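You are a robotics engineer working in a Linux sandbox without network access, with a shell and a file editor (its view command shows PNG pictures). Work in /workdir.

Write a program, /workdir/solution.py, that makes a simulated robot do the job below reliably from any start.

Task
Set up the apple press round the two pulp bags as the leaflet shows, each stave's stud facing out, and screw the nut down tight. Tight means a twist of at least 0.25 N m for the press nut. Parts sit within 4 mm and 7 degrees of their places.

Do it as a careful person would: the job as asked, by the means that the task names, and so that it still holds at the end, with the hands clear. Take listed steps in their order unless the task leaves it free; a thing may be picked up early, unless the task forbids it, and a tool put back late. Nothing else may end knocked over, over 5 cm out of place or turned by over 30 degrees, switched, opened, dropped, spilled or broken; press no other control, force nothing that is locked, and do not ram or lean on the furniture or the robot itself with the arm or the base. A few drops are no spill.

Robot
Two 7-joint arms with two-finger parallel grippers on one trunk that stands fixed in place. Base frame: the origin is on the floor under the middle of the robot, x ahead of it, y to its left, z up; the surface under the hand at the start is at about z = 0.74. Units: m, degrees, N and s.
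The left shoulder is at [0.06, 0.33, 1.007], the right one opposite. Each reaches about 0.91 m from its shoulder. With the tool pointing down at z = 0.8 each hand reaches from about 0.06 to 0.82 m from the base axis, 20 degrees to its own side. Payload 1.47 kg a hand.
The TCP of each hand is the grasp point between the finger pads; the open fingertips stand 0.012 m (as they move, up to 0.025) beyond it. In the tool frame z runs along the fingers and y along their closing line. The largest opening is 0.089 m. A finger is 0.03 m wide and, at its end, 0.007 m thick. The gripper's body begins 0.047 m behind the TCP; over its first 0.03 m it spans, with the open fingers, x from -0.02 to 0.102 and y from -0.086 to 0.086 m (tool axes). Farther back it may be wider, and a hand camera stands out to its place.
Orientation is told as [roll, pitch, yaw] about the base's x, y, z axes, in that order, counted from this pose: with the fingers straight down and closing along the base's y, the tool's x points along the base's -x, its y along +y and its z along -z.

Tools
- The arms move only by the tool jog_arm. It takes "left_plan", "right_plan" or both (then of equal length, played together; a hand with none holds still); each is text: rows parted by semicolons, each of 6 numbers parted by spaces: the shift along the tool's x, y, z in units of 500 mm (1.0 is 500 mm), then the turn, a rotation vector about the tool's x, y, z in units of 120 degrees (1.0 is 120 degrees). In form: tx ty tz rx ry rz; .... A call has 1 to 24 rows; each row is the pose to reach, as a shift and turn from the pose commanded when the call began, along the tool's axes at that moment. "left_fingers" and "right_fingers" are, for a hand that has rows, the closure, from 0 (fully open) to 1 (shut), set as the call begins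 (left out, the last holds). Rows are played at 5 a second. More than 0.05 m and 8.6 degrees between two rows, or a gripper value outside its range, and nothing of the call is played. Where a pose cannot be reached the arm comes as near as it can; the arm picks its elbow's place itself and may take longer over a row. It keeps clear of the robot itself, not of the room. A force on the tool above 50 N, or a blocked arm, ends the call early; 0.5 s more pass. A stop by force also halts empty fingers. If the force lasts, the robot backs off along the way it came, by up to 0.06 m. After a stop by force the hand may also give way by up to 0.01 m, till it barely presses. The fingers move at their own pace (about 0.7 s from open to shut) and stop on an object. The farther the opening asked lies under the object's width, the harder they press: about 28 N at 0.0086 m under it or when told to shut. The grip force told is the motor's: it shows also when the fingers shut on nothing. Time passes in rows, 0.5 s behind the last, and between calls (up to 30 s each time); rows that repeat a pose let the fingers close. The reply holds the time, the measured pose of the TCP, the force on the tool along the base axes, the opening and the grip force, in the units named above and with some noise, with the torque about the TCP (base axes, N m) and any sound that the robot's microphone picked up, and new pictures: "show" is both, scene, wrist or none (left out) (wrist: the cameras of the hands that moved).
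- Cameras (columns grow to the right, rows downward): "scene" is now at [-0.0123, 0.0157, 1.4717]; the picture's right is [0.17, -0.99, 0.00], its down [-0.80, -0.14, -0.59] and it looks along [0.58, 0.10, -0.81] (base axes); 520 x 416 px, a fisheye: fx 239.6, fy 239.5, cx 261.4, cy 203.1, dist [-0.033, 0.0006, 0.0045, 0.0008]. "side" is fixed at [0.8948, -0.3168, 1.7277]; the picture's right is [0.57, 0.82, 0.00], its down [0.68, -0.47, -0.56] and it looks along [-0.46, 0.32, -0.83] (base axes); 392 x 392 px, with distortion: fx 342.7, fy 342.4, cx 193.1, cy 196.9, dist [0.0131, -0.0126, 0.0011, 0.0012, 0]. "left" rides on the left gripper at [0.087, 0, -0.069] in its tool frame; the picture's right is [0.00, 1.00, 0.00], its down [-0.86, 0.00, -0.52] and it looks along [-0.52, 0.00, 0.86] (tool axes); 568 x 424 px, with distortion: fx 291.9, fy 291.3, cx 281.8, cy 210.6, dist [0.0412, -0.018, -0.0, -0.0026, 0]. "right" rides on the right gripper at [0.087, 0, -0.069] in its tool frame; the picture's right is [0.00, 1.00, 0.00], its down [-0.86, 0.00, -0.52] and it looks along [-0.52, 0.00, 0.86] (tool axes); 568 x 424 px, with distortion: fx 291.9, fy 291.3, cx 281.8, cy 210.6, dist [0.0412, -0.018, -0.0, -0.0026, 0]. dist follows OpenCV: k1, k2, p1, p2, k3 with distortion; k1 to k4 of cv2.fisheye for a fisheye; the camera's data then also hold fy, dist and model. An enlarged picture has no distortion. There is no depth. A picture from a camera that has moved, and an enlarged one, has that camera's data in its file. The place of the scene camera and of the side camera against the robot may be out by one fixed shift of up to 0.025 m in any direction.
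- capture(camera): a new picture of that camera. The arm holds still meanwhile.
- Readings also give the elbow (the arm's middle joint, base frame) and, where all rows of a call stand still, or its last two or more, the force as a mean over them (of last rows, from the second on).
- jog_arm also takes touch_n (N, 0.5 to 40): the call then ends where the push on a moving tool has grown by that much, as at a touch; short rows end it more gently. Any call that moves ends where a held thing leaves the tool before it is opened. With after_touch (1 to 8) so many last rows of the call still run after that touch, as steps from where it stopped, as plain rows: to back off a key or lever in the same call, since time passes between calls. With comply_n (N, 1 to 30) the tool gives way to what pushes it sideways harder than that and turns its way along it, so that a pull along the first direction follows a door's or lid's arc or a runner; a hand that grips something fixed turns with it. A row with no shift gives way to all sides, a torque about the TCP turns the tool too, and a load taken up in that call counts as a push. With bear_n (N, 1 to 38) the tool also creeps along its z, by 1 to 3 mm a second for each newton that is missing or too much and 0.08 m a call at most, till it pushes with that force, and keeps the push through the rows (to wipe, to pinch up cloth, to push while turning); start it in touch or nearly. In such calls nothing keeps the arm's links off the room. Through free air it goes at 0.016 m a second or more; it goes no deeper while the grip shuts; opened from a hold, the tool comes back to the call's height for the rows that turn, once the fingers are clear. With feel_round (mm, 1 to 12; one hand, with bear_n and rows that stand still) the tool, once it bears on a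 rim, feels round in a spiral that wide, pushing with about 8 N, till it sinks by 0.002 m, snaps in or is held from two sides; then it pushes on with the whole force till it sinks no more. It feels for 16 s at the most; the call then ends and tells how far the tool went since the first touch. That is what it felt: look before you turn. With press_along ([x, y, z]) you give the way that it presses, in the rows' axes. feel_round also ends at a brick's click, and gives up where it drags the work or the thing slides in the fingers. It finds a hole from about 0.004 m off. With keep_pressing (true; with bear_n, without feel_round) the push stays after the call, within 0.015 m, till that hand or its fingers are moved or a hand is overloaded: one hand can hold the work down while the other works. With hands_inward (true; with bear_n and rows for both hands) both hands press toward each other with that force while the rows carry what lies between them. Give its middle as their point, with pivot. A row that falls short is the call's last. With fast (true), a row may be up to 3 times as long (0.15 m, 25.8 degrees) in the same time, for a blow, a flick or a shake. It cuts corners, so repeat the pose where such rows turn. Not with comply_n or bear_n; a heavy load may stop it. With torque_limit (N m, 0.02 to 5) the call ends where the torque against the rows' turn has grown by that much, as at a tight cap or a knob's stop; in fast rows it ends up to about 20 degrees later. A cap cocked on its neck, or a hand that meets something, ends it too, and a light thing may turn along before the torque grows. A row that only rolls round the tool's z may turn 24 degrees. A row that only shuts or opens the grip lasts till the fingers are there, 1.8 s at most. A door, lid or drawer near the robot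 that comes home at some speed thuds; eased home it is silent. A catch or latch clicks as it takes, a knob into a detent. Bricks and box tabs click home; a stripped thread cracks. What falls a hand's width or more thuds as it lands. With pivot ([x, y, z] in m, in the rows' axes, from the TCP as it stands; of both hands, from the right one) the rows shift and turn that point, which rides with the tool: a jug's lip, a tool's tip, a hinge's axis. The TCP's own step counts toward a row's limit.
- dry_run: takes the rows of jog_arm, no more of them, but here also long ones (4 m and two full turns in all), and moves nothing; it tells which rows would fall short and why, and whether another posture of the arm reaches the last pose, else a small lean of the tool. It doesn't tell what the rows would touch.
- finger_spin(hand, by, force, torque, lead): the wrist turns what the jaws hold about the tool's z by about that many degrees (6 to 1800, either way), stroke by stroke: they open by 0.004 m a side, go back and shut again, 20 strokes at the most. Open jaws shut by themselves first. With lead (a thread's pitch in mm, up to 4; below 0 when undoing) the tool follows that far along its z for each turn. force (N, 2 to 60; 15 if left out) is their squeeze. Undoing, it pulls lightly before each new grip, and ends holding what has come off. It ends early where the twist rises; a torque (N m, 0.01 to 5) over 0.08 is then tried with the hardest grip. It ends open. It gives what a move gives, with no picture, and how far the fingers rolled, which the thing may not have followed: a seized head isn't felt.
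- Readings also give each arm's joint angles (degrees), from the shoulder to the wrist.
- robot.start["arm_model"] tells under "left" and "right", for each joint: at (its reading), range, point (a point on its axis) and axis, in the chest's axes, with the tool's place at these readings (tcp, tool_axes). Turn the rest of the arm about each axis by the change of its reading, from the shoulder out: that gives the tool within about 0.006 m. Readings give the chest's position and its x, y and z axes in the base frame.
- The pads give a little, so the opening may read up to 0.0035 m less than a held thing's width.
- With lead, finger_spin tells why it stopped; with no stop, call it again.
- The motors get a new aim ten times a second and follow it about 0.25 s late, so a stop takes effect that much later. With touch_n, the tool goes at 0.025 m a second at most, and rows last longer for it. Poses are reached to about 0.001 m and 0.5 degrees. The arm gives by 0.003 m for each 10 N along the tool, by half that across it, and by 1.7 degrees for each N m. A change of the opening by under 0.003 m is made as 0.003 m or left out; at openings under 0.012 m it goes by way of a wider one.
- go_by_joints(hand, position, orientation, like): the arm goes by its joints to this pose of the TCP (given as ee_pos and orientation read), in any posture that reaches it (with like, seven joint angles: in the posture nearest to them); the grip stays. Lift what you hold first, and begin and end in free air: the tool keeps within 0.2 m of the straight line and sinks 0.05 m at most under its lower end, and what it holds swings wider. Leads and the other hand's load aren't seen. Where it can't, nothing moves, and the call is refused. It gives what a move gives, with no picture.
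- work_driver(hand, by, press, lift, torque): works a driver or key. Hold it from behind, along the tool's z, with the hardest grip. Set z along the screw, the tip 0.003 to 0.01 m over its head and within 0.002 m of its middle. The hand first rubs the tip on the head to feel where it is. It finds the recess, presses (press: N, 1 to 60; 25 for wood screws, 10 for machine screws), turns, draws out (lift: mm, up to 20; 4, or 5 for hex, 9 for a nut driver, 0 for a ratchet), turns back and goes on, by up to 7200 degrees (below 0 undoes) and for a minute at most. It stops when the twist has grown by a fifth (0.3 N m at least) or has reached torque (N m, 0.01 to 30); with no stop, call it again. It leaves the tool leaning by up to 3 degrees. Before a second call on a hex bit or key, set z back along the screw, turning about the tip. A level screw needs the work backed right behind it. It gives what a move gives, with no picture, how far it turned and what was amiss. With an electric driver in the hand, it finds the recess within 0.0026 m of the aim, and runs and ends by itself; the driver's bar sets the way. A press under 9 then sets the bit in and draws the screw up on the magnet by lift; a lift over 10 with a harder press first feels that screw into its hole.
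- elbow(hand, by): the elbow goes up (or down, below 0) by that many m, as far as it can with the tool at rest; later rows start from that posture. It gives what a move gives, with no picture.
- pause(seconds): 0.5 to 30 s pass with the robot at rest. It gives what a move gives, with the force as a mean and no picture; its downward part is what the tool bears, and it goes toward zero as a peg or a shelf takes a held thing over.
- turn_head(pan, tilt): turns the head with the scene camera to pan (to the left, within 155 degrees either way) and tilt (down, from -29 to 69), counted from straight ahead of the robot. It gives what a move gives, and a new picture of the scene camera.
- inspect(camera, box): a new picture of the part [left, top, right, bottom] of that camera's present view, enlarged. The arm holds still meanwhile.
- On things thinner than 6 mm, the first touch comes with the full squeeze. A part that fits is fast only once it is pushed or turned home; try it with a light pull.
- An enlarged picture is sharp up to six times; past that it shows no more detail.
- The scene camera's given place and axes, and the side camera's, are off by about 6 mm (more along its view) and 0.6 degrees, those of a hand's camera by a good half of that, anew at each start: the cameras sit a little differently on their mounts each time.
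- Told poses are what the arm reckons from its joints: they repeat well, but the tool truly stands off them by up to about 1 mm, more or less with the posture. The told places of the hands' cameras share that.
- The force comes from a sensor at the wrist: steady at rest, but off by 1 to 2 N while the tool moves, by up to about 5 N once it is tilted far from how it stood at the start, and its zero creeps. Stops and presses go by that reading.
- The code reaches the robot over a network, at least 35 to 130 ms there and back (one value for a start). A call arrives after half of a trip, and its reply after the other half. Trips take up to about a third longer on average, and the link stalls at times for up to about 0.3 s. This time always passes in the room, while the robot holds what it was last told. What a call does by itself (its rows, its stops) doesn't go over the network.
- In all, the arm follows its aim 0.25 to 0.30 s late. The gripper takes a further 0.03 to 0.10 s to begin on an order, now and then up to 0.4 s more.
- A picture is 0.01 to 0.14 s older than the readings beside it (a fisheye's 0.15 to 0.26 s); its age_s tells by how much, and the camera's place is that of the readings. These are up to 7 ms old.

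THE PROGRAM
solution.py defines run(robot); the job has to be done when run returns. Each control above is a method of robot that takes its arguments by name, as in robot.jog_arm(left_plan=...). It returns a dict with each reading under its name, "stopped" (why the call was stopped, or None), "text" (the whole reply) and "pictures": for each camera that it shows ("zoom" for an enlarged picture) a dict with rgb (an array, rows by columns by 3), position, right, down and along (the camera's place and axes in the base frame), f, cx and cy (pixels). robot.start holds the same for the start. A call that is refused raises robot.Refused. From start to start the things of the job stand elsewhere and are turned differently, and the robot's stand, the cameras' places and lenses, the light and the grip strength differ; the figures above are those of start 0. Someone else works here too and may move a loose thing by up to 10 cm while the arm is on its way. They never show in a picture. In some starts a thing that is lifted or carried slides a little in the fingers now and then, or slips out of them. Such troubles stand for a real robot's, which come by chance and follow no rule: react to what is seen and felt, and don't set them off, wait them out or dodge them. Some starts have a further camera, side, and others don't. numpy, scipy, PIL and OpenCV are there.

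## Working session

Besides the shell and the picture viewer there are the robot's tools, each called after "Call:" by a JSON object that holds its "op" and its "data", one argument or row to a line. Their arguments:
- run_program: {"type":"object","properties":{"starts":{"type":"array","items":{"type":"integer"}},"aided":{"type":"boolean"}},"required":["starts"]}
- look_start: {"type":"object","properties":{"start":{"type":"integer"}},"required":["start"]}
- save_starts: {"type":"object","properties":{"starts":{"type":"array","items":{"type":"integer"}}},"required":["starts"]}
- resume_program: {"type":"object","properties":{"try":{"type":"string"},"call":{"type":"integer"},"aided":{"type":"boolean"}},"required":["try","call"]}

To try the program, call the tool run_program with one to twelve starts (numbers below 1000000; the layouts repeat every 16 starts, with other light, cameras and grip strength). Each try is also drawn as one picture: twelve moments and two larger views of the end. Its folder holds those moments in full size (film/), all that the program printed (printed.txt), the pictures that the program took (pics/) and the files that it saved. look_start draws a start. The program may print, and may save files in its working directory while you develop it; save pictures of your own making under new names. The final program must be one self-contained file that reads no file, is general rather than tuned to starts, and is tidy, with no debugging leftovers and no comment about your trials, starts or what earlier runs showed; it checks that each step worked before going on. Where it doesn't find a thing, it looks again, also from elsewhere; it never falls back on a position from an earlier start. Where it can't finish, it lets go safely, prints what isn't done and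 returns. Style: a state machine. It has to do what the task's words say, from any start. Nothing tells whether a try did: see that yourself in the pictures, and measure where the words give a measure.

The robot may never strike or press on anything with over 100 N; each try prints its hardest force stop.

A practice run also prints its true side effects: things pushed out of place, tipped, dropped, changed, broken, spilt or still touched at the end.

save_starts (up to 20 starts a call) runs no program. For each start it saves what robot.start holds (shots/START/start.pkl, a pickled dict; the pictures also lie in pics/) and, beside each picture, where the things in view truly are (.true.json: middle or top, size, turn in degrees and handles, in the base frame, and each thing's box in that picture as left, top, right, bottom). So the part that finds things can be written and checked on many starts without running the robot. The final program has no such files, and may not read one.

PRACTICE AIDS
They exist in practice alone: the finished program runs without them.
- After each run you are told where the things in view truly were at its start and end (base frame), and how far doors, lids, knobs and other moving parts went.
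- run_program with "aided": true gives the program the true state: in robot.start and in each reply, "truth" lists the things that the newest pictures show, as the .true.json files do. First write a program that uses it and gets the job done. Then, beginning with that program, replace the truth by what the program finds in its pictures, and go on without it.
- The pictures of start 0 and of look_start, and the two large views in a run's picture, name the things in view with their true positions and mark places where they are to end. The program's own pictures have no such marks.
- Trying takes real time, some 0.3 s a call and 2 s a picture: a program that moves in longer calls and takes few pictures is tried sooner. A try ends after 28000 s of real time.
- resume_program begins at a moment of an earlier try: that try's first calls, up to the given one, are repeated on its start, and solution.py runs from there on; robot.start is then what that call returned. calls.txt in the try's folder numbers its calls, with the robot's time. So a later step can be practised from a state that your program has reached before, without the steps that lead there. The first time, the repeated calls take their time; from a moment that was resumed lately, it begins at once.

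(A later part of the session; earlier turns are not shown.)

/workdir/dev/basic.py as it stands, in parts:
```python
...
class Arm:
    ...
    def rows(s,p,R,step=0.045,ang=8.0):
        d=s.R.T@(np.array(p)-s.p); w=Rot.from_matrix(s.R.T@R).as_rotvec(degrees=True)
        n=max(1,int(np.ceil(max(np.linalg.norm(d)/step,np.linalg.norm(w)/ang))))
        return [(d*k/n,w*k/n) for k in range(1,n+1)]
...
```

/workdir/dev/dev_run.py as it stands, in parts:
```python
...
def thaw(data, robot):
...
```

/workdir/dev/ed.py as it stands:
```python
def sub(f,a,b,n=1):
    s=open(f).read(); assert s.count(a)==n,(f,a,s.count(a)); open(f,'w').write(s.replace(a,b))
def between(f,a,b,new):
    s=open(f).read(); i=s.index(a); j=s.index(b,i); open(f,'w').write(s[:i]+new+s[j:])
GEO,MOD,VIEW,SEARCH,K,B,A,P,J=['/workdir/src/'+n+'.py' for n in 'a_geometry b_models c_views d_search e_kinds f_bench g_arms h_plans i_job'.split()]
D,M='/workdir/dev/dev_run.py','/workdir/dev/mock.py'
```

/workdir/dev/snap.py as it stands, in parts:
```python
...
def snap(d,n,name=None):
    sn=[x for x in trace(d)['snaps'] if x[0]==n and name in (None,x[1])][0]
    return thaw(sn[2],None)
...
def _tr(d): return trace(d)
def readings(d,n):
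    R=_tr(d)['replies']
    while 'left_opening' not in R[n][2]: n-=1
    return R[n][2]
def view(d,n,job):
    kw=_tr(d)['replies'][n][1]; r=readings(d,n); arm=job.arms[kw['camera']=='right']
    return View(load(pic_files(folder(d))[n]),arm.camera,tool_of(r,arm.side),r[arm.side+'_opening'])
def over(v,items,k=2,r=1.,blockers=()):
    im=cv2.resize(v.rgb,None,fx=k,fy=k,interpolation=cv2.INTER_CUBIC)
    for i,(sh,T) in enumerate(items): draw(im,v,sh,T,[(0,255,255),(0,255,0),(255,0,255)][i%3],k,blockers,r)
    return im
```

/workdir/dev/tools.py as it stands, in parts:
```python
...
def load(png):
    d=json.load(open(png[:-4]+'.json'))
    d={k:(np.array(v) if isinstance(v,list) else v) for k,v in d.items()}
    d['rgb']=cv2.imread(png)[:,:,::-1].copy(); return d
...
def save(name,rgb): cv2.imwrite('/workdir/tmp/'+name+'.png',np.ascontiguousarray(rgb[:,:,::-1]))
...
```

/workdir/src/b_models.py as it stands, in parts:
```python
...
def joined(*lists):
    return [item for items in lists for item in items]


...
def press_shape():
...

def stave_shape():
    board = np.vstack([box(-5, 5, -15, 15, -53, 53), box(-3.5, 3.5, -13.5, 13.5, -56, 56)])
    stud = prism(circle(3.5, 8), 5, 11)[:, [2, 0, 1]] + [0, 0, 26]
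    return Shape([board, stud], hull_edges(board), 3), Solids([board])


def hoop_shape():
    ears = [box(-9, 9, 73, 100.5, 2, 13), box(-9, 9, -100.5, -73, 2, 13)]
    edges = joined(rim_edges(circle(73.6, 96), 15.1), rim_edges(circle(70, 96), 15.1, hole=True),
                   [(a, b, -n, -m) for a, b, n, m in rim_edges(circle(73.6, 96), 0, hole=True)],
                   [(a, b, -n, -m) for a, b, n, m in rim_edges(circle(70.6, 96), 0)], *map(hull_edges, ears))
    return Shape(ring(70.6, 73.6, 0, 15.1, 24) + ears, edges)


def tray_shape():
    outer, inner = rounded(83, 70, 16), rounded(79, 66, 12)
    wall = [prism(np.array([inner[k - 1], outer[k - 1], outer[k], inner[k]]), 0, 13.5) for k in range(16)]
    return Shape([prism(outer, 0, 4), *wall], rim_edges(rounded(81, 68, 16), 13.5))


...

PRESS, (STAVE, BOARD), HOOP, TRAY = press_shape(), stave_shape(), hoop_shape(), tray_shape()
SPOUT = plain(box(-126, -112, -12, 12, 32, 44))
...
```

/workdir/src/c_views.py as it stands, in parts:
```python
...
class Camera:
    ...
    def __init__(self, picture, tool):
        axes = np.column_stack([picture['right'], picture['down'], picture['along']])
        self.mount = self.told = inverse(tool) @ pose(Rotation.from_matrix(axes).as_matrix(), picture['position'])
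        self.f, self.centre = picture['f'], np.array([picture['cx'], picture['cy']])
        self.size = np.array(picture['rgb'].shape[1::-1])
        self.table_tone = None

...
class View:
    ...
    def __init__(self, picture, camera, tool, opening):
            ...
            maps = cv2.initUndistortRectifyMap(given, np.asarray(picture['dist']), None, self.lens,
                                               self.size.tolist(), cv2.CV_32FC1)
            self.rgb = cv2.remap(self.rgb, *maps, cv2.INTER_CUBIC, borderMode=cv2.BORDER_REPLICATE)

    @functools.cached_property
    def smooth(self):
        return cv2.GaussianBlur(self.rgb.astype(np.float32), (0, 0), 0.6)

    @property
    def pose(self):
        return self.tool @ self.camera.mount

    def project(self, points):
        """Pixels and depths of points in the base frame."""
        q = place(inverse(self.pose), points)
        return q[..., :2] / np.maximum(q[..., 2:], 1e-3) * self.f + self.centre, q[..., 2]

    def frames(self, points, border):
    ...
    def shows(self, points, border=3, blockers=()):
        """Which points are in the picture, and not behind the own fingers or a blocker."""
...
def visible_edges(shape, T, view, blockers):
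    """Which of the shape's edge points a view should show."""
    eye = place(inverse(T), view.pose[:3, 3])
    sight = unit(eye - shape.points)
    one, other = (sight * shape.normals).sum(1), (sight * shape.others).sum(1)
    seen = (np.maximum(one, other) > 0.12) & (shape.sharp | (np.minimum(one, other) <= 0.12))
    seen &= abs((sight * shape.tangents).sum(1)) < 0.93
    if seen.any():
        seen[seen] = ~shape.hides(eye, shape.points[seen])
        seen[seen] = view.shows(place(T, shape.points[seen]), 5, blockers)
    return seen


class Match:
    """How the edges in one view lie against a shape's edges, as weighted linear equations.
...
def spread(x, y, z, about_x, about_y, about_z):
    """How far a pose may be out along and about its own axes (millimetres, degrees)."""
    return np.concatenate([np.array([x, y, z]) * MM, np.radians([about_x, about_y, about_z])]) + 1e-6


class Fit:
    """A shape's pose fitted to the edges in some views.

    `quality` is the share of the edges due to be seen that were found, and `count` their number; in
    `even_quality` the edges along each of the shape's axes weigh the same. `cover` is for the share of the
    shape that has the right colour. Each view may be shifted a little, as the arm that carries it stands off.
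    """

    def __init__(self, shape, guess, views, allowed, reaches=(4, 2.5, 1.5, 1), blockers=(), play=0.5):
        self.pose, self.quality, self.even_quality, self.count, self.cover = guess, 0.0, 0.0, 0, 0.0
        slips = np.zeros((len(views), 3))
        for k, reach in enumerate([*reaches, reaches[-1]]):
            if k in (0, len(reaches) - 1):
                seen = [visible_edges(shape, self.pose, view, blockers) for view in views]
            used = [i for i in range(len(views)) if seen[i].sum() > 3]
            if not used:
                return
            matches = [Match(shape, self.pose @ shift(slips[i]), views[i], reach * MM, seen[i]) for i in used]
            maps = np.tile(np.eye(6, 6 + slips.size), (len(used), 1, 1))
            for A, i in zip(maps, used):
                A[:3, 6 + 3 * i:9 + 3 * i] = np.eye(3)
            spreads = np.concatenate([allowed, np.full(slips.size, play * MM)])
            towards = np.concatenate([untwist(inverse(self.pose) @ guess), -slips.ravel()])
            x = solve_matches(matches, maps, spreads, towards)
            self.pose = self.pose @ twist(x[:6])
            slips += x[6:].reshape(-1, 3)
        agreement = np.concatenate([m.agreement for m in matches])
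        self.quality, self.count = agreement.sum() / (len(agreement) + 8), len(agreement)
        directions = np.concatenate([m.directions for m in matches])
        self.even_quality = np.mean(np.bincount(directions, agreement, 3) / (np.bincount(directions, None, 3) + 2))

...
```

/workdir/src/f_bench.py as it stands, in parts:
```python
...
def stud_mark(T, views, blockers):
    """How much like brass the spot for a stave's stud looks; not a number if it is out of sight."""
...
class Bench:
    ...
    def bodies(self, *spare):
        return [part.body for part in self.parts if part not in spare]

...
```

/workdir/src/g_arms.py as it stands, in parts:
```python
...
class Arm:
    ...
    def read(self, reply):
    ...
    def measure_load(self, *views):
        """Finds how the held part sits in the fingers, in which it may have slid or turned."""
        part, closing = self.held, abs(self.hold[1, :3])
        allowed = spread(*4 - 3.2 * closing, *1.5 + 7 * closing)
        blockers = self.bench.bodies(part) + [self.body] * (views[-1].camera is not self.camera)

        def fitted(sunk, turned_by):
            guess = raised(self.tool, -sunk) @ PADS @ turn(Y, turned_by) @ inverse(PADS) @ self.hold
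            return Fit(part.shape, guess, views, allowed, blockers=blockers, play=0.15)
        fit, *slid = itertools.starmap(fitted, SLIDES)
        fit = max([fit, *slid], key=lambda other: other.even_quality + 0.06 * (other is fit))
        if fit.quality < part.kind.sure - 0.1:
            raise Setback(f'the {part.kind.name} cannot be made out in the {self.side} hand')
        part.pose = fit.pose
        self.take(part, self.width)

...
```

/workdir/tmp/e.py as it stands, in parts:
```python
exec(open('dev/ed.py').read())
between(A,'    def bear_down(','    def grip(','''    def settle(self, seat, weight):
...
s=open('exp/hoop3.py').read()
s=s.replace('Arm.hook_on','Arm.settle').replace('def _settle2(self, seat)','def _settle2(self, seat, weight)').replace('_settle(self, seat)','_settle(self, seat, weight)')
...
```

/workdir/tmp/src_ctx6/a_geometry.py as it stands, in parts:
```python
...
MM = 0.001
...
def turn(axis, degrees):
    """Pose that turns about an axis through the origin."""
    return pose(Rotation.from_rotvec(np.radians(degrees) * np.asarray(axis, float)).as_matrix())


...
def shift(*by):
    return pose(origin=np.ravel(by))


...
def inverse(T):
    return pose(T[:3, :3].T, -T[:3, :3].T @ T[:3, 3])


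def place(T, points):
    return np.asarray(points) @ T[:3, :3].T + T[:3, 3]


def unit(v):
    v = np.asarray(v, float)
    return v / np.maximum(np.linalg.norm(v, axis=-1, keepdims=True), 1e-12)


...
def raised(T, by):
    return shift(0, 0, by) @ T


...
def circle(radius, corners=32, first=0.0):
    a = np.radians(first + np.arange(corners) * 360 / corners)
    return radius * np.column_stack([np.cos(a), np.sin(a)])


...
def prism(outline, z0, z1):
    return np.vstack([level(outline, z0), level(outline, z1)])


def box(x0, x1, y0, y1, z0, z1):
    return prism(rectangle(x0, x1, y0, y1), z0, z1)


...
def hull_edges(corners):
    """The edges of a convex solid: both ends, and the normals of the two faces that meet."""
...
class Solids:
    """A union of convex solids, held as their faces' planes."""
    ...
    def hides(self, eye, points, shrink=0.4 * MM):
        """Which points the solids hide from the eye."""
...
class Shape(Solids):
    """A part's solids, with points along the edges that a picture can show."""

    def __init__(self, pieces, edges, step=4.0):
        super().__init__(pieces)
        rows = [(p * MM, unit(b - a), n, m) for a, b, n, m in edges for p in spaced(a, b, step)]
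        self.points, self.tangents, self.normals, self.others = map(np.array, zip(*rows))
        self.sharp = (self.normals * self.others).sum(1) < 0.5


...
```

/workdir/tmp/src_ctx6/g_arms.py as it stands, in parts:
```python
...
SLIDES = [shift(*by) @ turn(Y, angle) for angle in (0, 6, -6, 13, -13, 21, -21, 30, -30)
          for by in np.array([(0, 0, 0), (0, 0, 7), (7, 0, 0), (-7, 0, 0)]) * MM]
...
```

View /workdir/tmp/a.png

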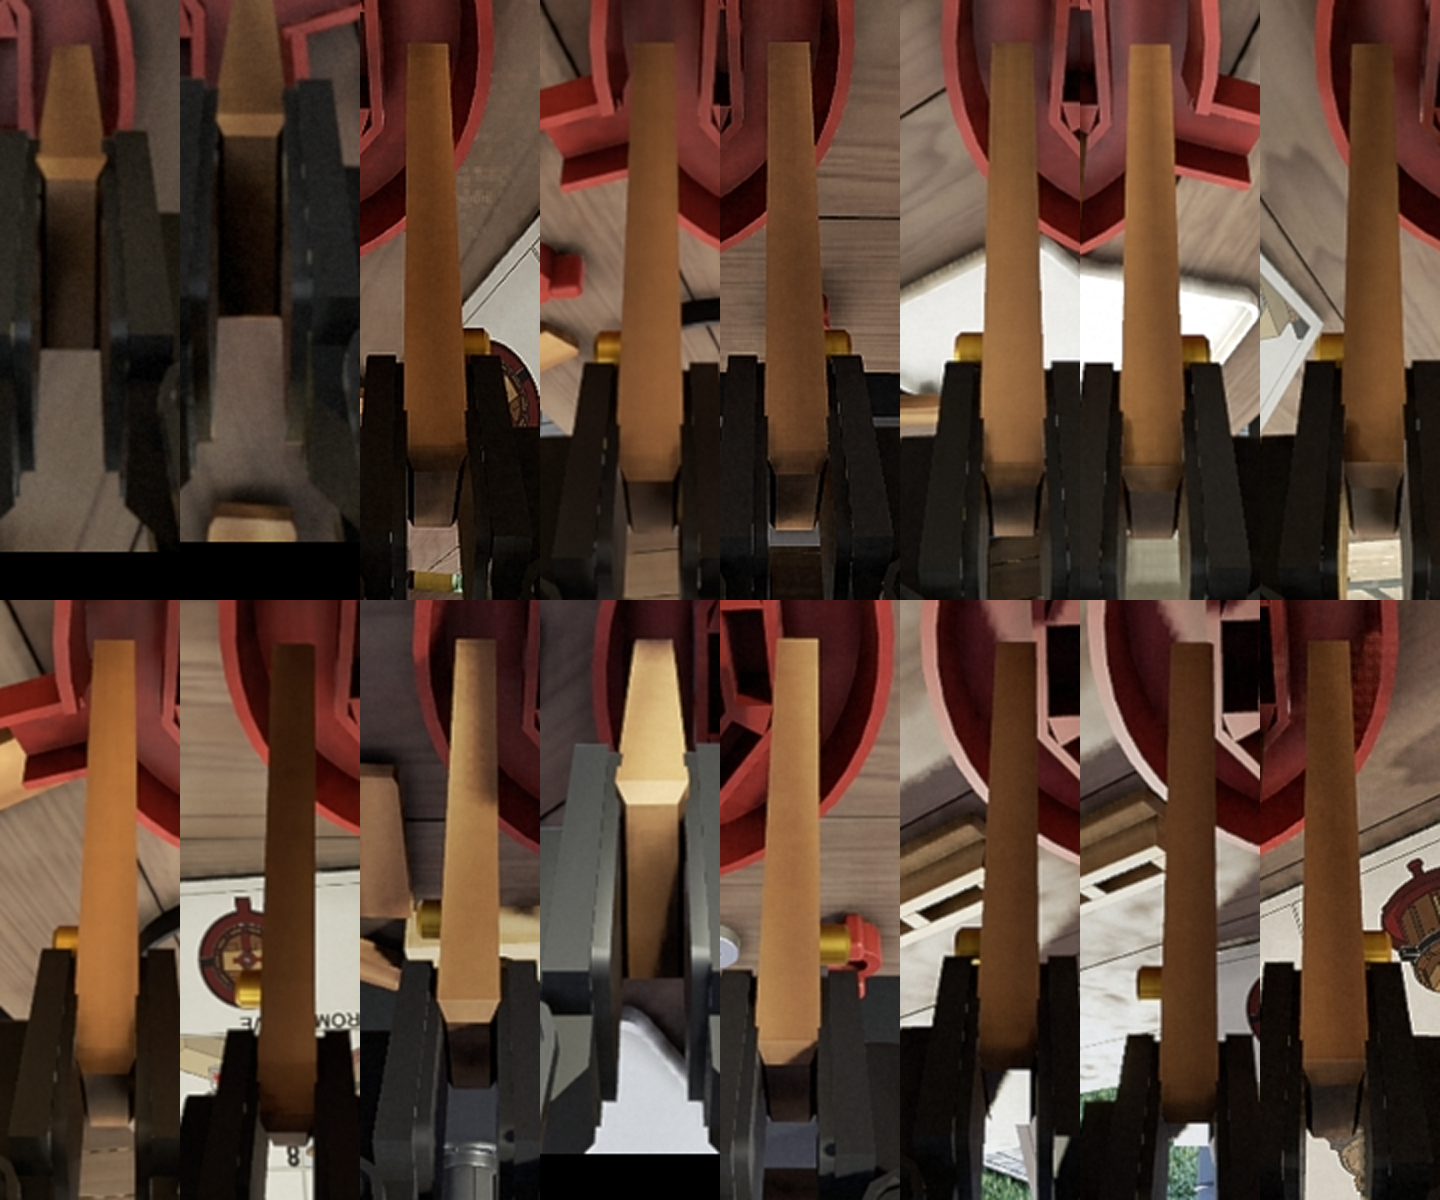

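```bash
cd /workdir && python3 - <<'E'
exec(open('dev/ed.py').read())
sub(GEO,"def __init__(self, pieces, edges, step=4.0):","def __init__(self, pieces, edges, step=4.0, sharp=60):")
sub(GEO,"self.sharp = (self.normals * self.others).sum(1) < 0.5","self.sharp = (self.normals * self.others).sum(1) < np.cos(np.radians(sharp))")
between(MOD,"def stave_shape():","def hoop_shape",'''def stave_shapes():
    """A stave as it looks from afar, as it looks from near by, and without its stud."""
    board = np.vstack([box(-5, 5, -15, 15, -53, 53), box(-3.5, 3.5, -13.5, 13.5, -56, 56)])
    stud = prism(circle(3.5, 24), 5, 11)[:, [2, 0, 1]] + [0, 0, 26]
    flanks = [edge for edge in hull_edges(stud) if edge[0][0] != edge[1][0]]
    return (Shape([board, stud[::3]], hull_edges(board), 3),
            Shape([board, stud[::3]], joined(hull_edges(board), flanks), 1.5, 20), Solids([board]))


''')
sub(MOD,"PRESS, (STAVE, BOARD), HOOP, TRAY = press_shape(), stave_shape(), hoop_shape(), tray_shape()","PRESS, HOOP, TRAY = press_shape(), hoop_shape(), tray_shape()\nSTAVE, NEAR_STAVE, BOARD = stave_shapes()")
sub(VIEW,"        self.pose, self.quality, self.even_quality, self.count, self.cover = guess, 0.0, 0.0, 0, 0.0\n","        self.pose, self.cover, self.found, self.due = guess, 0.0, np.zeros(3), np.zeros(3)\n")
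between(VIEW,"        agreement = np.concatenate([m.agreement for m in matches])\n        self.quality","    @property\n    def merit","""        for match in matches:
            self.found += np.bincount(match.directions, match.agreement, 3)
            self.due += np.bincount(match.directions, minlength=3)

    @property
    def count(self):
        return self.due.sum()

    @property
    def quality(self):
        return self.found.sum() / (self.count + 8)

""")
between(VIEW,"    `quality` is the share","    \"\"\"\n\n    def __init__(self, shape, guess","""    `due` counts the edge points to be seen along each of the shape's axes, and `found` those that were.
    `cover` is for the share of the shape that has the right colour. Each view may be shifted a little,
    as the arm that carries it stands off.
""")
between(A,"        def fitted(sunk","        if fit.quality < part.kind.sure - 0.1","""        def fitted(sunk, turned_by):
            guess = raised(self.tool, -sunk) @ PADS @ turn(Y, turned_by) @ inverse(PADS) @ self.hold
            return Fit(NEAR_STAVE if part.stud_seen else part.shape, guess, views, allowed, blockers=blockers, play=0.15)
        fits = list(itertools.starmap(fitted, SLIDES))
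        due = np.max([fit.due for fit in fits], 0) + 2
        fit = max(fits, key=lambda fit: (fit.found / due).mean() + 0.04 * (fit is fits[0]))
""")
E
python3 - <<'E'
import sys; sys.path.insert(0,'/workdir/dev')
exec(open('/workdir/dev/lib.py').read())
print(len(NEAR_STAVE.points),len(STAVE.points)); print(prism(circle(3.5, 24), 5, 11)[::3].round(1))
E
python3 tmp/loadtest.py | tail -42 | cut -c1-200
```

```text
596 244
[[ 3.5  0.   5. ]
 [ 2.5  2.5  5. ]
 [ 0.   3.5  5. ]
 [-2.5  2.5  5. ]
 [-3.5  0.   5. ]
 [-2.5 -2.5  5. ]
 [-0.  -3.5  5. ]
 [ 2.5 -2.5  5. ]
 [ 3.5  0.  11. ]
 [ 2.5  2.5 11. ]
 [ 0.   3.5 11. ]
 [-2.5  2.5 11. ]
 [-3.5  0.  11. ]
 [-2.5 -2.5 11. ]
 [-0.  -3.5 11. ]
 [ 2.5 -2.5 11. ]]
012_start3 102 stave [0. 0. 0.] [ 0.   0.3 -2.1 -2.3  0.1  0.7] [[-0.0, -3.0, 2.4], [-0.0, -2.7, 2.4]]
012_start3 131 stave [0. 0. 0.] [  0.4  -9.5  -0.  -12.6  -0.4  -0.1] [[0.1, -8.6, -1.4], [0.2, -4.4, -0.4], [0.2, -7.1, -4.7], [0.1, -7.9, -1.8]]
012_start3 185 stave [0. 0. 0.] [-0.5  0.5 -3.5 -2.9 -0.1 -0.5] [[-0.1, 1.2, 1.8], [-0.1, 1.3, 1.8]]
012_start3 223 stave [0. 0. 0.] [ 0.2  0.7 -4.2  2.2  0.3 -0.7] [[0.0, 2.5, 3.0], [-0.0, 3.1, 7.8]]
012_start3 310 stave [0. 0. 0.] [-0.3 -2.8 -0.2 -6.6  0.4 -0. ] [[0.4, 7.7, -2.1], [-0.2, -1.4, -0.1]]
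012_start3 338 stave [0. 0. 0.] [-0.4  8.3 -7.3 11.2 -0.1 -0.3] [[0.6, 15.6, 6.8], [-0.1, -2.2, 5.3], [0.7, 15.3, 6.9], [0.7, 15.7, 6.9]]
012_start3 367 stave [0. 0. 0.] [-0.3  0.9  0.3 -0.2  0.1  0.2] [[0.0, -1.6, -1.5], [0.0, -1.6, -1.5]]
012_start3 483 stave [0. 0. 0.] [ 0.4 -0.9 -5.2 -3.   0.3  0.7] [[0.0, -0.7, 4.9], [-0.0, 1.9, 4.2], [-0.0, 2.0, 4.8], [0.1, 2.5, 3.6]]
014_start0 143 stave [-0.7  0.7  2.7] [ 0.   0.4 -2.2  1.9 -0.  -0. ] []
014_start0 167 stave [-0.6 -0.6  7.4] [-0.   1.5 -7.3  3.9  0.4  0. ] [[-0.1, -1.2, 2.0]]
014_start0 221 stave [ 0.1 -4.6  1.6] [-0.3  4.9 -1.1  6.3  0.3  0.3] [[-0.3, 3.0, 0.3], [0.5, -5.2, -7.2]]
014_start0 274 stave [0.2 1.3 8.8] [ 0.  -2.  -8.2 -4.4  0.4  0.2] []
014_start0 325 stave [0.4 0.3 2.7] [ 0.   0.  -2.4 -1.7  0.1  0.2] []
014_start0 351 stave [ 0.1 -0.7  8.6] [-0.2  2.5 -8.5  4.4 -0.1 -0.4] [[0.1, -2.5, 4.0]]
014_start0 380 stave [-0.  -4.1  1.4] [-0.1  5.1 -1.7  6.3  0.3  0.2] [[0.5, -8.5, -1.2]]
014_start5 88 stave [1.3 3.1 1.9] [-0.  -4.1 -1.4 -6.6  0.3 -0.9] [[0.3, -0.2, 4.5], [0.4, -0.7, 4.5]]
014_start5 115 stave [-0.   0.3  3.1] [-0.3 -0.2 -2.5 -1.8 -0.1 -0.4] [[0.6, -9.7, -0.2], [-0.2, -3.4, 0.7], [-0.6, -8.4, 2.2], [-0.6, -6.6, 2.1]]
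014_start5 142 stave [-0.4 -1.1  9.7] [-0.2  1.6 -8.4  4.9  0.2 -0.8] [[0.1, -2.7, 4.4], [0.2, -4.2, 6.9]]
014_start5 167 stave [-0.2 -1.2  6.1] [ 0.4  1.  -6.1  2.9 -0.1 -0. ] [[-0.1, 3.6, 4.8], [-0.4, 7.8, 4.5], [-0.3, 7.0, 4.6]]
014_start5 193 stave [0.5 4.1 1.9] [ 0.3 -4.5 -0.7 -7.1 -0.1 -0.1] [[-0.3, 6.6, -6.3], [0.1, -1.4, -0.2], [0.4, -14.8, 5.7]]
014_start5 221 stave [ 0.1 -4.7  3.3] [ 0.3  5.2 -1.8  5.5  0.3  0.2] []
014_start5 279 stave [-0.1 -0.4  0.2] [ 0.1  0.6 -0.5  0.1  0.1  0.1] [[-0.5, 42.3, 15.5], [-0.5, 37.5, 13.6]]
014_start5 307 stave [-0.1 -2.5  2. ] [ 0.2  2.8 -0.9  5.5 -0.1  0. ] [[0.3, -4.2, -3.7], [0.3, -4.0, -4.2], [0.3, -5.4, -1.9], [0.3, -4.5, -3.3]]
014_start5 336 stave [  1.1 -16.7   9.3] [ 0.1 19.  -0.4 22.7  0.1 -0.5] [[0.4, -10.0, -2.3], [0.4, -9.4, -2.3], [0.4, -9.7, -1.5], [-0.3, 3.9, 2.3]]
029_start1 98 stave [-0.3  2.  -0.1] [ 0.3 -1.6 -0.6 -4.5  0.  -0.5] [[-0.7, -7.3, 5.1], [-0.2, -4.3, -0.1], [-0.7, -6.2, 5.2], [-0.2, -4.0, 0.1]]
029_start1 166 stave [0.  2.3 2.5] [-0.2 -3.8 -4.7 -3.7 -0.  -0.2] [[-0.4, -3.5, 0.2], [-0.2, -1.7, 0.4]]
029_start1 209 stave [ 0.4 10.4  6.7] [ -0.4 -12.1  -4.7 -13.7   0.5  -0.3] [[-0.5, -4.5, -0.3], [-0.5, -5.7, 3.5], [-0.4, -4.5, 0.1], [-0.4, -4.2, -1.4]]
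029_start1 223 stave [ 0.2 10.9 11.1] [ -0.4 -12.3  -6.3 -16.5   0.6  -0.3] [[-1.5, 4.1, -1.1], [-0.5, 3.8, -0.6], [-1.6, 4.8, -1.7], [-1.2, 3.6, -0.0]]
029_start1 253 stave [ 0.1 -0.3  2.3] [-0.3 -1.5 -3.  -1.5 -0.2 -0.4] []
029_start1 281 stave [-0.1  0.7  2.5] [ 0.1  0.5 -3.1 -1.3 -0.  -0.4] []
029_start1 309 stave [-0.8  4.   0.3] [-0.3 -4.2 -1.4 -6.   0.1  0.2] [[-0.3, 6.7, 0.6], [-0.3, 9.2, 0.0], [-0.2, 9.6, 0.6], [-0.2, 10.0, 1.3]]
029_start1 336 stave [ 0.4 -2.3  1. ] [ 0.4  2.3 -0.7  3.2  0.2  0.2] []
029_start1 341 stave [ 0.3 -1.3  2.7] [ 0.2  1.6 -3.9  1.   0.  -0.6] []
029_start1 355 stave [-0.2 -1.1  2.2] [-0.   1.9 -2.8  1.3  0.4 -0.8] []
029_start1 369 stave [ 0.1 -3.1  0.7] [-0.2  2.4 -0.2  5.5  0.2  0.2] [[0.3, -5.2, -3.8], [0.3, -5.3, -3.5]]
029_start1 402 stave [ 0.3  0.3 -0.7] [-0.  -0.6 -0.1 -0.4 -0.  -0.1] [[-1.0, 39.1, 10.7]]
029_start1 417 stave [-0.5  1.  -0.3] [ 0.  -1.2 -1.1 -0.2  0.   0. ] [[-0.6, 29.7, 8.8]]
029_start2 115 stave [ 1.3 -2.1  0.8] [-0.1  2.6  0.9  6.5  0.4 -0.3] [[0.3, -3.7, -0.3], [0.3, -3.7, -0.3], [0.5, -7.7, -1.8]]
029_start2 141 stave [-0.2  3.3  0.6] [-0.1 -2.5 -0.1 -5.7  0.2  0.1] []
029_start2 167 stave [ 0.3 -0.4  2.6] [-0.3 -0.4 -1.8  1.4  0.3  0.6] []
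029_start2 194 stave [0.1 0.9 4.4] [ 0.1 -0.7 -4.3  3.7 -0.2  0.4] [[-0.1, 2.6, 4.1], [-0.6, 7.3, 3.9]]
n 63 mean [ 0.07 -0.08  1.84] sd [0.39 3.26 2.81] bad 99 of 252 time 189
```

```bash
cd /workdir && cat > tmp/loadtest2.py <<'E'
exec(open('/workdir/dev/snap.py').read())
cases=pickle.load(open('tmp/loadcases.pkl','rb'))
def note(*a): pass
rng=np.random.default_rng(0); rows=[]
for d,n0,n,name in cases:
    if name!='stave': continue
    job=thaw([s for s in _tr(d)['snaps'] if s[0]==n0 and s[1]=='seat'][0][2],None); arm=job.holder; v=view(d,n,job)
    r=readings(d,n); arm.read(r); arm.other.read(r); h0=arm.hold.copy()
    closing=abs(h0[1,:3]); allowed=spread(*4 - 3.2 * closing, *1.5 + 7 * closing); bl=job.bench.bodies(arm.held)
    def run(h,ref=None):
        f=Fit(STAVE,arm.tool@h,[v],allowed,blockers=bl,play=.15)
        end=np.array([0,0,-.056]); ch=(place(inverse(arm.tool@h)@f.pose,end)-end)*1000
        er=(place(inverse(ref)@f.pose,end)-end)*1000 if ref is not None else np.zeros(3)
        return f,[f.quality,f.found[0]/(f.due[0]+1e-9),f.due[0],stud_mark(f.pose,[v],bl),stud_mark(arm.tool@h,[v],bl),ch[1],ch[2],er[1],er[2]]
    f,row=run(h0); rows.append([0]+row)
    t=min((x for x in r.get('truth',[]) ),key=lambda x:np.linalg.norm(x['centre']-arm.held.middle),default=None)
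    e=(np.array(t['centre'])-place(f.pose,[.003,0,0]))@f.pose[:3,:3]*1000 if t else np.zeros(3)
    print(d[2:],n,np.array(row[:7]),e.round(1))
    hP=inverse(arm.tool)@f.pose
    for k in range(6):
        down=-arm.tool[2,:3]*rng.uniform(3,10)*MM
        slide=shift(down)@shift(0,0,.015)@turn(Y,rng.uniform(-9,9))@shift(0,0,-.015)
        rows.append([1]+run(inverse(slide)@hP,f.pose)[1])
np.save('tmp/rows.npy',rows)
E
python3 tmp/loadtest2.py | sed 's/  */ /g' | cut -c1-110
```

```text
2_start0 102 [ 0.69 0.91 7. nan nan -1.24 -2.41] [0. 0. 0.]
2_start0 111 [ 0.74 0.99 4. nan nan 1.57 -1.18] [0. 0. 0.]
2_start0 122 [ 0.73 0.99 4. nan nan 0.32 -0.23] [0. 0. 0.]
2_start0 131 [ 0.75 0.99 4. nan nan -0.09 -0.33] [0. 0. 0.]
2_start0 140 [ 0.74 0.99 4. nan nan -0.03 -0.43] [0. 0. 0.]
2_start0 178 [ 0.7 0.96 7. nan nan 0.63 -1.66] [0. 0. 0.]
2_start0 207 [0.88 0.93 6. 0.8 0.8 0.07 0.22] [0. 0. 0.]
2_start0 240 [ 0.86 0.94 7. 0.7 0.69 0.06 -0.33] [0. 0. 0.]
2_start3 102 [ 0.87 0.94 6. 0.82 0.81 -0.24 0.42] [0. 0. 0.]
2_start3 131 [ 0.74 0.99 7. nan nan 0.58 -2.07] [0. 0. 0.]
2_start3 156 [ 0.87 0.96 6. 0.8 0.8 -0.73 0.12] [0. 0. 0.]
2_start3 185 [0.84 0.99 7. 0.91 0.88 1.06 0.69] [0. 0. 0.]
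2_start3 223 [ 0.86 0.85 7. 0.67 0.71 -0.64 0.35] [0. 0. 0.]
2_start3 310 [0.88 0.96 6. 0.83 0.81 0.28 0.26] [0. 0. 0.]
2_start3 338 [ 0.74 0.97 7. nan nan 0.1 -1.88] [0. 0. 0.]
2_start3 367 [0.87 1. 4. 0.74 0.75 0.52 0.12] [0. 0. 0.]
2_start3 401 [0.87 0.97 6. 0.72 0.72 0.39 0.63] [0. 0. 0.]
2_start3 436 [0.88 0.99 4. 0.78 0.78 0.78 0.43] [0. 0. 0.]
2_start3 483 [ 0.86 0.98 6. 0.79 0.82 -0.08 0.2 ] [0. 0. 0.]
4_start0 143 [ 0.85 0.93 7. 0.71 0.77 -0.02 0.24] [-0.7 0.8 0.3]
4_start0 167 [0.87 1. 4. 0.7 0.65 0.11 0.08] [-0.6 0.5 -0. ]
4_start0 194 [ 0.85 0.83 7. 0.78 0.72 0.07 -1.17] [-0.1 -0.6 -0.4]
4_start0 221 [0.87 0.96 6. 0.73 0.73 0.3 0.24] [-0.1 -0.1 -0.4]
4_start0 247 [ 0.86 0.94 7. 0.75 0.72 0.43 -0.27] [ 0.5 -0.4 -0.6]
4_start0 274 [ 0.88 0.97 6. 0.79 0.67 -0.05 0.4 ] [0.2 0.3 0.1]
4_start0 299 [0.85 0.87 6. 0.74 0.75 0.5 0.09] [ 0.4 -0.6 0.2]
4_start0 325 [0.87 1. 7. 0.68 0.75 0.59 0.41] [ 0.5 0.3 -0.1]
4_start0 351 [0.86 0.81 6. 0.84 0.75 0.71 0.07] [ 0.1 0.5 -0.1]
4_start0 380 [0.87 0.88 7. 0.73 0.73 0.08 0.34] [-0.2 0.9 -1.1]
4_start5 88 [0.87 0.86 6. 0.85 0.84 0.55 0.75] [ 1. -0.7 -0.7]
4_start5 115 [0.88 0.92 7. 0.78 0.74 0.17 0.14] [-0.1 -0.1 0.5]
4_start5 142 [ 0.86 0.98 7. 0.7 0.7 -0.28 0.38] [-0.3 0.2 0.8]
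4_start5 167 [ 0.87 1. 4. 0.62 0.53 -1.03 -0.92] [-0.1 0.1 0.8]
4_start5 193 [ 0.87 0.9 7. 0.84 0.89 -0. 0.11] [ 0.5 -0.1 0.6]
4_start5 221 [ 0.82 0.66 6. 0.55 0.62 -2.19 -0.54] [0.2 0.4 1.7]
4_start5 246 [0.87 0.99 4. 0.74 0.78 1.01 0.72] [-0.1 -0.1 -1.2]
4_start5 279 [ 0.88 0.99 4. 0.69 0.71 0.66 -0.48] [-0.1 -0.4 0.2]
4_start5 307 [ 0.88 0.95 7. 0.63 0.66 0.7 -0.2 ] [-0. -0.1 1.1]
4_start5 336 [ 0.74 0.99 7. nan nan -0.23 -1.35] [1. 0.5 3.1]
9_start1 98 [0.87 0.77 6. 0.95 0.85 1.44 2.14] [-0.4 -0.4 -3. ]
9_start1 122 [ 0.86 0.67 6. 0.14 0.18 -2.26 1.19] [ 0.8 2.8 -9.1]
9_start1 140 [ 0.9 0.99 7. 0.66 0.65 -0.71 -0.34] [ 0.4 -0.8 0.2]
9_start1 166 [ 0.88 0.95 7. 0.85 0.83 -1.44 -1.39] [-0.1 -0.9 -1. ]
9_start1 183 [ 0.88 0.99 7. 0.51 0.56 -0.81 1.03] [ 0.3 -0.8 0.3]
9_start1 209 [ 0.76 0.96 7. nan nan -0.47 -1.4 ] [ 0.2 -0.6 0.7]
9_start1 223 [ 0.72 0.96 7. nan nan 1.66 -0.35] [-0. -0.6 1.5]
9_start1 253 [ 0.84 0.83 6. 0.76 0.76 1.98 -0.01] [-0.1 -2.6 -0.6]
9_start1 267 [ 0.84 0.67 6. 0.41 0.56 2.37 -0.02] [-0.1 -1.7 -0.2]
9_start1 281 [ 0.87 0.97 7. 0.75 0.75 1.58 -0.07] [-0.2 -0.1 -0.6]
9_start1 296 [ 0.87 0.96 7. 0.67 0.68 0.58 -0.02] [-0.8 -0.2 -1. ]
9_start1 309 [ 0.86 0.99 4. 0.75 0.74 1.91 -0.58] [-0.8 -1.1 -0.9]
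9_start1 336 [ 0.87 0.66 6. 0.81 0.85 -0.12 0.55] [ 0.5 -0.2 -0.4]
9_start1 341 [ 0.87 0.76 6. 0.81 0.83 0.32 -0.31] [ 0.5 -0.1 -0.9]
9_start1 355 [0.88 0.92 6. 0.73 0.75 1.19 0. ] [-0.1 -0.5 -0.6]
9_start1 369 [ 0.88 0.94 6. 0.64 0.66 -0.48 0.37] [-0. -0.4 -0.2]
9_start1 397 [ 0.85 0.75 6. 0.81 0.81 2.97 -0.62] [ 0.4 -0.3 -0.3]
9_start1 402 [ 0.87 0.99 6. 0.7 0.7 -0.06 -0.09] [ 0.3 -0.5 -0.6]
9_start1 417 [ 0.88 0.88 6. 0.74 0.66 -0.47 -1.07] [-0.5 0.4 -0.4]
9_start1 432 [ 0.89 0.96 6. 0.71 0.67 -1.12 -0.3 ] [-0.4 0. -0.7]
9_start2 115 [ 0.87 0.99 4. 0.61 0.65 -0.26 1.17] [1.1 1.1 0.2]
9_start2 141 [0.89 0.99 7. 0.78 0.78 1.64 0.89] [-0.3 -0.6 -0.7]
9_start2 167 [ 0.87 0.99 4. 0.83 0.83 -0.84 0.84] [ 0.2 -0.2 -0. ]
9_start2 194 [ 0.87 0.99 7. 0.73 0.73 -1.2 0.87] [-0. 1. -0.7]
```

```bash
cd /workdir && cat > tmp/t.py <<'E'
exec(open('/workdir/dev/snap.py').read())
cases=pickle.load(open('tmp/loadcases.pkl','rb'))
ims=[]
for d,n0,n,name in cases:
    if d!='029_start1' or n not in (253,267,397,98): continue
    job=thaw([s for s in _tr(d)['snaps'] if s[0]==n0 and s[1]=='seat'][0][2],None); arm=job.holder; v=view(d,n,job)
    r=readings(d,n); arm.read(r); arm.other.read(r); h0=arm.hold.copy()
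    closing=abs(h0[1,:3]); allowed=spread(*4 - 3.2 * closing, *1.5 + 7 * closing); bl=job.bench.bodies(arm.held)
    T=arm.tool@h0
    f=Fit(STAVE,T,[v],allowed,blockers=bl,play=.15)
    for U in (T,f.pose):
        seen=visible_edges(STAVE,U,v,bl); m=Match(STAVE,U,v,.004,seen); k=m.directions==0
        print(n,(STAVE.points[seen][k][:,1:]*1000).round().astype(int).tolist(),(m.gaps[k]*1000).round(1))
    px=v.project(place(T,STAVE.corners))[0]; c=int(px[:,0].mean()); r=int(px[:,1].min())
    ims.append(over(v,[(STAVE,T),(STAVE,f.pose)],k=5)[5*(r-15):5*(r+250),5*(c-30):5*(c+30)])
save('a',np.hstack(ims))
E
python3 tmp/t.py
```

```text
98 [[-14, 56], [-14, 56], [14, 56], [14, 56], [15, -53], [15, -53], [15, -53]] [ 2.1  2.5 -0.  -1.9  0.4  0.3  0.3]
98 [[-14, 56], [-14, 56], [14, 56], [14, 56], [14, -56], [14, -56]] [ 0.1  0.4 -2.9 -0.   0.1 -0. ]
253 [[-14, 56], [-14, 56], [14, 56], [14, 56]] [-0.2 -0.2 -0.3 -0.3]
253 [[-14, 56], [-14, 56], [14, 56], [14, 56], [14, -56], [14, -56]] [0.  0.  0.  0.  2.5 2.5]
267 [[-14, 56], [-14, 56], [14, 56], [14, 56]] [-0.5 -0.5  0.2  0.1]
267 [[-14, 56], [-14, 56], [14, 56], [14, 56], [14, -56], [14, -56]] [ 0.  -0.  -0.  -0.   1.5  1.5]
397 [[-14, -56], [-14, -56], [-14, 56], [-14, 56]] [-2.  -1.9 -1.7 -0. ]
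397 [[-14, -56], [-14, -56], [-14, 56], [-14, 56], [14, 56], [14, 56]] [-0.3 -0.1 -2.7 -1.  -0.1 -1.5]
```

View /workdir/tmp/a.png

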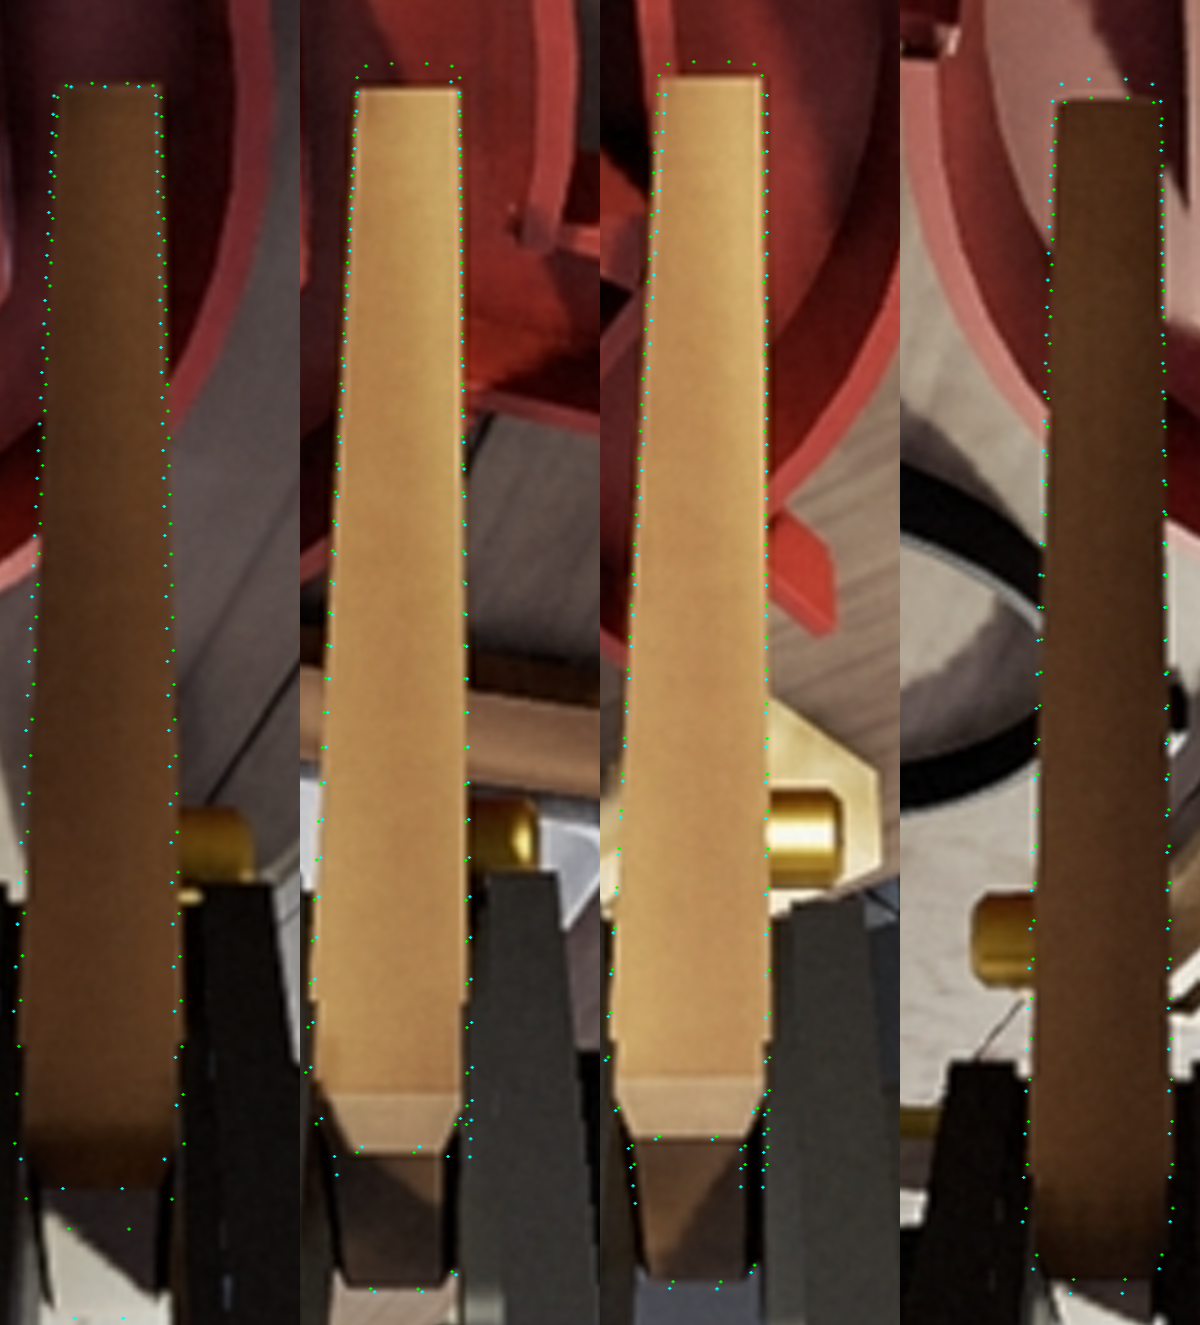

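```bash
cd /workdir && sed -n '/^class Solids/,/^class Shape/p' src/a_geometry.py; cat > tmp/t.py <<'E'
exec(open('/workdir/dev/snap.py').read())
d,n0,n='029_start1',248,253
job=snap(d,n0,'seat'); arm=job.holder; v=view(d,n,job); r=readings(d,n); arm.read(r)
T=arm.tool@arm.hold; shape=STAVE
eye = place(inverse(T), v.pose[:3, 3]); k=(abs(shape.tangents[:,0])>.9)&(shape.points[:,2]<0)&(shape.points[:,1]>0)
sight = unit(eye - shape.points[k])
print(shape.points[k]*1000,(sight * shape.normals[k]).sum(1), (sight * shape.others[k]).sum(1),shape.hides(eye,shape.points[k]),v.shows(place(T,shape.points[k]),5),v.shows(place(T,shape.points[k]),5,job.bench.bodies(arm.held)))
E
python3 tmp/t.py
```

```text
class Solids:
    """A union of convex solids, held as their faces' planes."""

    def __init__(self, pieces):
        self.pieces = [np.asarray(p) * MM for p in pieces]
        self.corners = np.vstack(self.pieces)
        self.low, self.high = self.corners.min(0), self.corners.max(0)
        self.middle = (self.low + self.high) / 2
        self.radius = np.linalg.norm(self.corners - self.middle, axis=1).max()
        planes = [np.unique(ConvexHull(p).equations.round(6) + 0.0, axis=0) for p in self.pieces]
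        self.planes = np.vstack(planes)
        self.first = np.cumsum([0] + [len(p) for p in planes[:-1]])

    def distance(self, points):
        """How far points lie outside, at the least; below zero inside."""
        d = points @ self.planes[:, :3].T + self.planes[:, 3]
        return np.maximum.reduceat(d, self.first, axis=-1).min(-1)

    def hides(self, eye, points, shrink=0.4 * MM):
        """Which points the solids hide from the eye."""
        at_eye = self.planes[:, :3] @ eye + self.planes[:, 3] + shrink
        rate = (points - eye) @ self.planes[:, :3].T
        t = -at_eye / np.where(abs(rate) < 1e-12, 1e-12, rate)
        enter = np.maximum.reduceat(np.where(rate <= -1e-12, t, 0), self.first, axis=1)
        leave = np.minimum.reduceat(np.where(rate > -1e-12, t, 1), self.first, axis=1)
        return (np.maximum(enter, 0) < np.minimum(leave, 1)).any(1)

    def skin(self):
        """Points on the solids' edges and corners."""
        lines = [spaced(a, b, 5 * MM) for p in self.pieces for a, b, _, _ in hull_edges(p)]
        return np.vstack([self.corners] + lines)

    def scatter(self, count, beyond=0.0):
        """Points spread evenly through the solids' bounding box."""
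        return qmc.Halton(3, scramble=False).random(count) * (self.high - self.low + 2 * beyond) + self.low - beyond

    def core(self):
        """Some points inside the solids."""
        points = self.scatter(5000)
        return points[self.distance(points) < -0.5 * MM][:48]

    def nearest(self, points, within):
        """The least distance of any of the points, where it is under `within`."""
        near = ((points > self.low - within) & (points < self.high + within)).all(1)
        return min(within, self.distance(points[near]).min()) if near.any() else within


class Shape(Solids):
[[  3.33  15.   -53.  ]
 [  0.    15.   -53.  ]
 [ -3.33  15.   -53.  ]
 [ -1.75  13.5  -56.  ]
 [  1.75  13.5  -56.  ]] [0.55 0.55 0.55 0.12 0.12] [ 0.12  0.12  0.12 -0.83 -0.83] [False False False False False] [ True  True  True  True  True] [ True  True  True  True  True]
```

```bash
cd /workdir && sed -i 's/(np.minimum(one, other) <= 0.12))/(np.minimum(one, other) < 0.15))/' src/c_views.py && python3 tmp/loadtest2.py > tmp/o.txt; python3 - <<'E'
import numpy as np
np.set_printoptions(precision=2,suppress=True,linewidth=200)
R=np.load('/workdir/tmp/rows.npy'); a,b=R[R[:,0]==0],R[R[:,0]==1]
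def alarm(r,thr): return (r[:,4]<.38)|(abs(r[:,6])>2.8)|(abs(r[:,7])>3.5)|(r[:,2]<thr)
for thr in (0,.55,.6,.65,.7,.75,.8):
    m=~alarm(b,thr); miss=m&((abs(b[:,8])>2.5)|(abs(b[:,9])>5))
    print(thr,'false',alarm(a,thr).sum(),'of',len(a),'missed',miss.sum(),'of',len(b),'big',(m&(abs(b[:,8])>4)).sum())
print(np.sort(a[:,2])[:12]); m=~alarm(b,.7)&(abs(b[:,8])>2.5); print(b[m][:20,1:])
E
awk '{print}' tmp/o.txt | sed 's/  */ /g' | grep "9_start1" | cut -c1-100 | head -14
```

```text
0 false 2 of 63 missed 132 of 378 big 86
0.55 false 2 of 63 missed 79 of 378 big 47
0.6 false 2 of 63 missed 74 of 378 big 44
0.65 false 2 of 63 missed 58 of 378 big 35
0.7 false 2 of 63 missed 43 of 378 big 27
0.75 false 2 of 63 missed 33 of 378 big 21
0.8 false 4 of 63 missed 21 of 378 big 14
[0.65 0.75 0.76 0.79 0.82 0.82 0.83 0.85 0.85 0.87 0.87 0.88]
[[ 0.68  0.95  7.     nan   nan -0.18 -2.12 15.62  7.4 ]
 [ 0.71  0.8   7.     nan   nan  2.41  0.25 15.44  4.01]
 [ 0.72  0.85  4.     nan   nan  1.8  -2.91 -2.51  1.88]
 [ 0.67  0.96  7.     nan   nan -0.5  -2.19 14.39  7.2 ]
 [ 0.71  0.94  7.     nan   nan  2.28 -0.41 14.29  5.3 ]
 [ 0.69  0.94  7.     nan   nan -1.1   0.3  14.3   5.13]
 [ 0.65  0.78  4.     nan   nan -0.3  -0.15 12.68  8.18]
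 [ 0.85  0.77  6.     nan   nan -0.15 -0.51  5.64  8.04]
 [ 0.84  0.7   6.     nan   nan -2.4   1.07  6.55  9.08]
 [ 0.86  0.76  6.     nan   nan -0.26  0.47  3.16  4.8 ]
 [ 0.83  0.71  6.     nan   nan  0.68 -0.23 -4.73  7.54]
 [ 0.86  0.89  6.     nan   nan  1.58 -0.19 -3.76  5.59]
 [ 0.83  0.77  6.     nan   nan  2.57  0.62  4.93  7.14]
 [ 0.83  0.78  6.     nan   nan -0.28 -1.38  5.12  7.42]
 [ 0.85  0.71  6.     nan   nan -1.37 -0.01 -3.91  5.59]
 [ 0.84  0.73  6.     nan   nan  2.59 -1.56  4.9   7.45]
 [ 0.85  0.82  6.     nan   nan -1.76 -0.81  4.92  7.34]
 [ 0.85  0.99  6.     nan   nan -1.68 -0.54 -3.9   6.17]
 [ 0.85  0.78  6.     nan   nan -2.57 -0.35 -3.6   5.42]
 [ 0.85  0.93  6.     nan   nan  0.56 -0.45  3.76  5.61]]
9_start1 98 [0.87 0.79 9. 0.92 0.85 1.62 2.11] [-0.4 -0.4 -3. ]
9_start1 122 [ 0.86 0.65 6. 0.14 0.18 -2.17 1.21] [ 0.8 2.8 -9.1]
9_start1 140 [ 0.9 0.99 7. 0.66 0.65 -0.71 -0.34] [ 0.4 -0.8 0.2]
9_start1 166 [ 0.88 0.95 7. 0.85 0.83 -1.44 -1.39] [-0.1 -0.9 -1. ]
9_start1 183 [ 0.88 0.99 7. 0.51 0.56 -0.81 1.03] [ 0.3 -0.8 0.3]
9_start1 209 [ 0.76 0.96 7. nan nan -0.47 -1.4 ] [ 0.2 -0.6 0.7]
9_start1 223 [ 0.72 0.96 7. nan nan 1.66 -0.35] [-0. -0.6 1.5]
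9_start1 253 [ 0.86 0.82 9. 0.74 0.76 -0.32 0.7 ] [-0.1 -1.9 -1.4]
9_start1 267 [ 0.87 0.98 7. 0.5 0.56 1.01 -0.05] [-0.1 -0.9 -0.2]
9_start1 281 [ 0.87 0.97 7. 0.75 0.75 1.61 -0.08] [-0.2 -0.1 -0.6]
9_start1 296 [ 0.87 0.96 7. 0.67 0.68 0.58 -0.02] [-0.8 -0.2 -1. ]
9_start1 309 [ 0.86 0.95 7. 0.75 0.74 0.44 -0.54] [-0.7 -0.4 -1. ]
9_start1 336 [ 0.87 0.76 9. 0.83 0.85 -0.25 0.45] [ 0.5 -0.2 -0.3]
9_start1 341 [ 0.87 0.82 9. 0.8 0.83 0.14 -0.4 ] [ 0.5 -0. -0.8]
```

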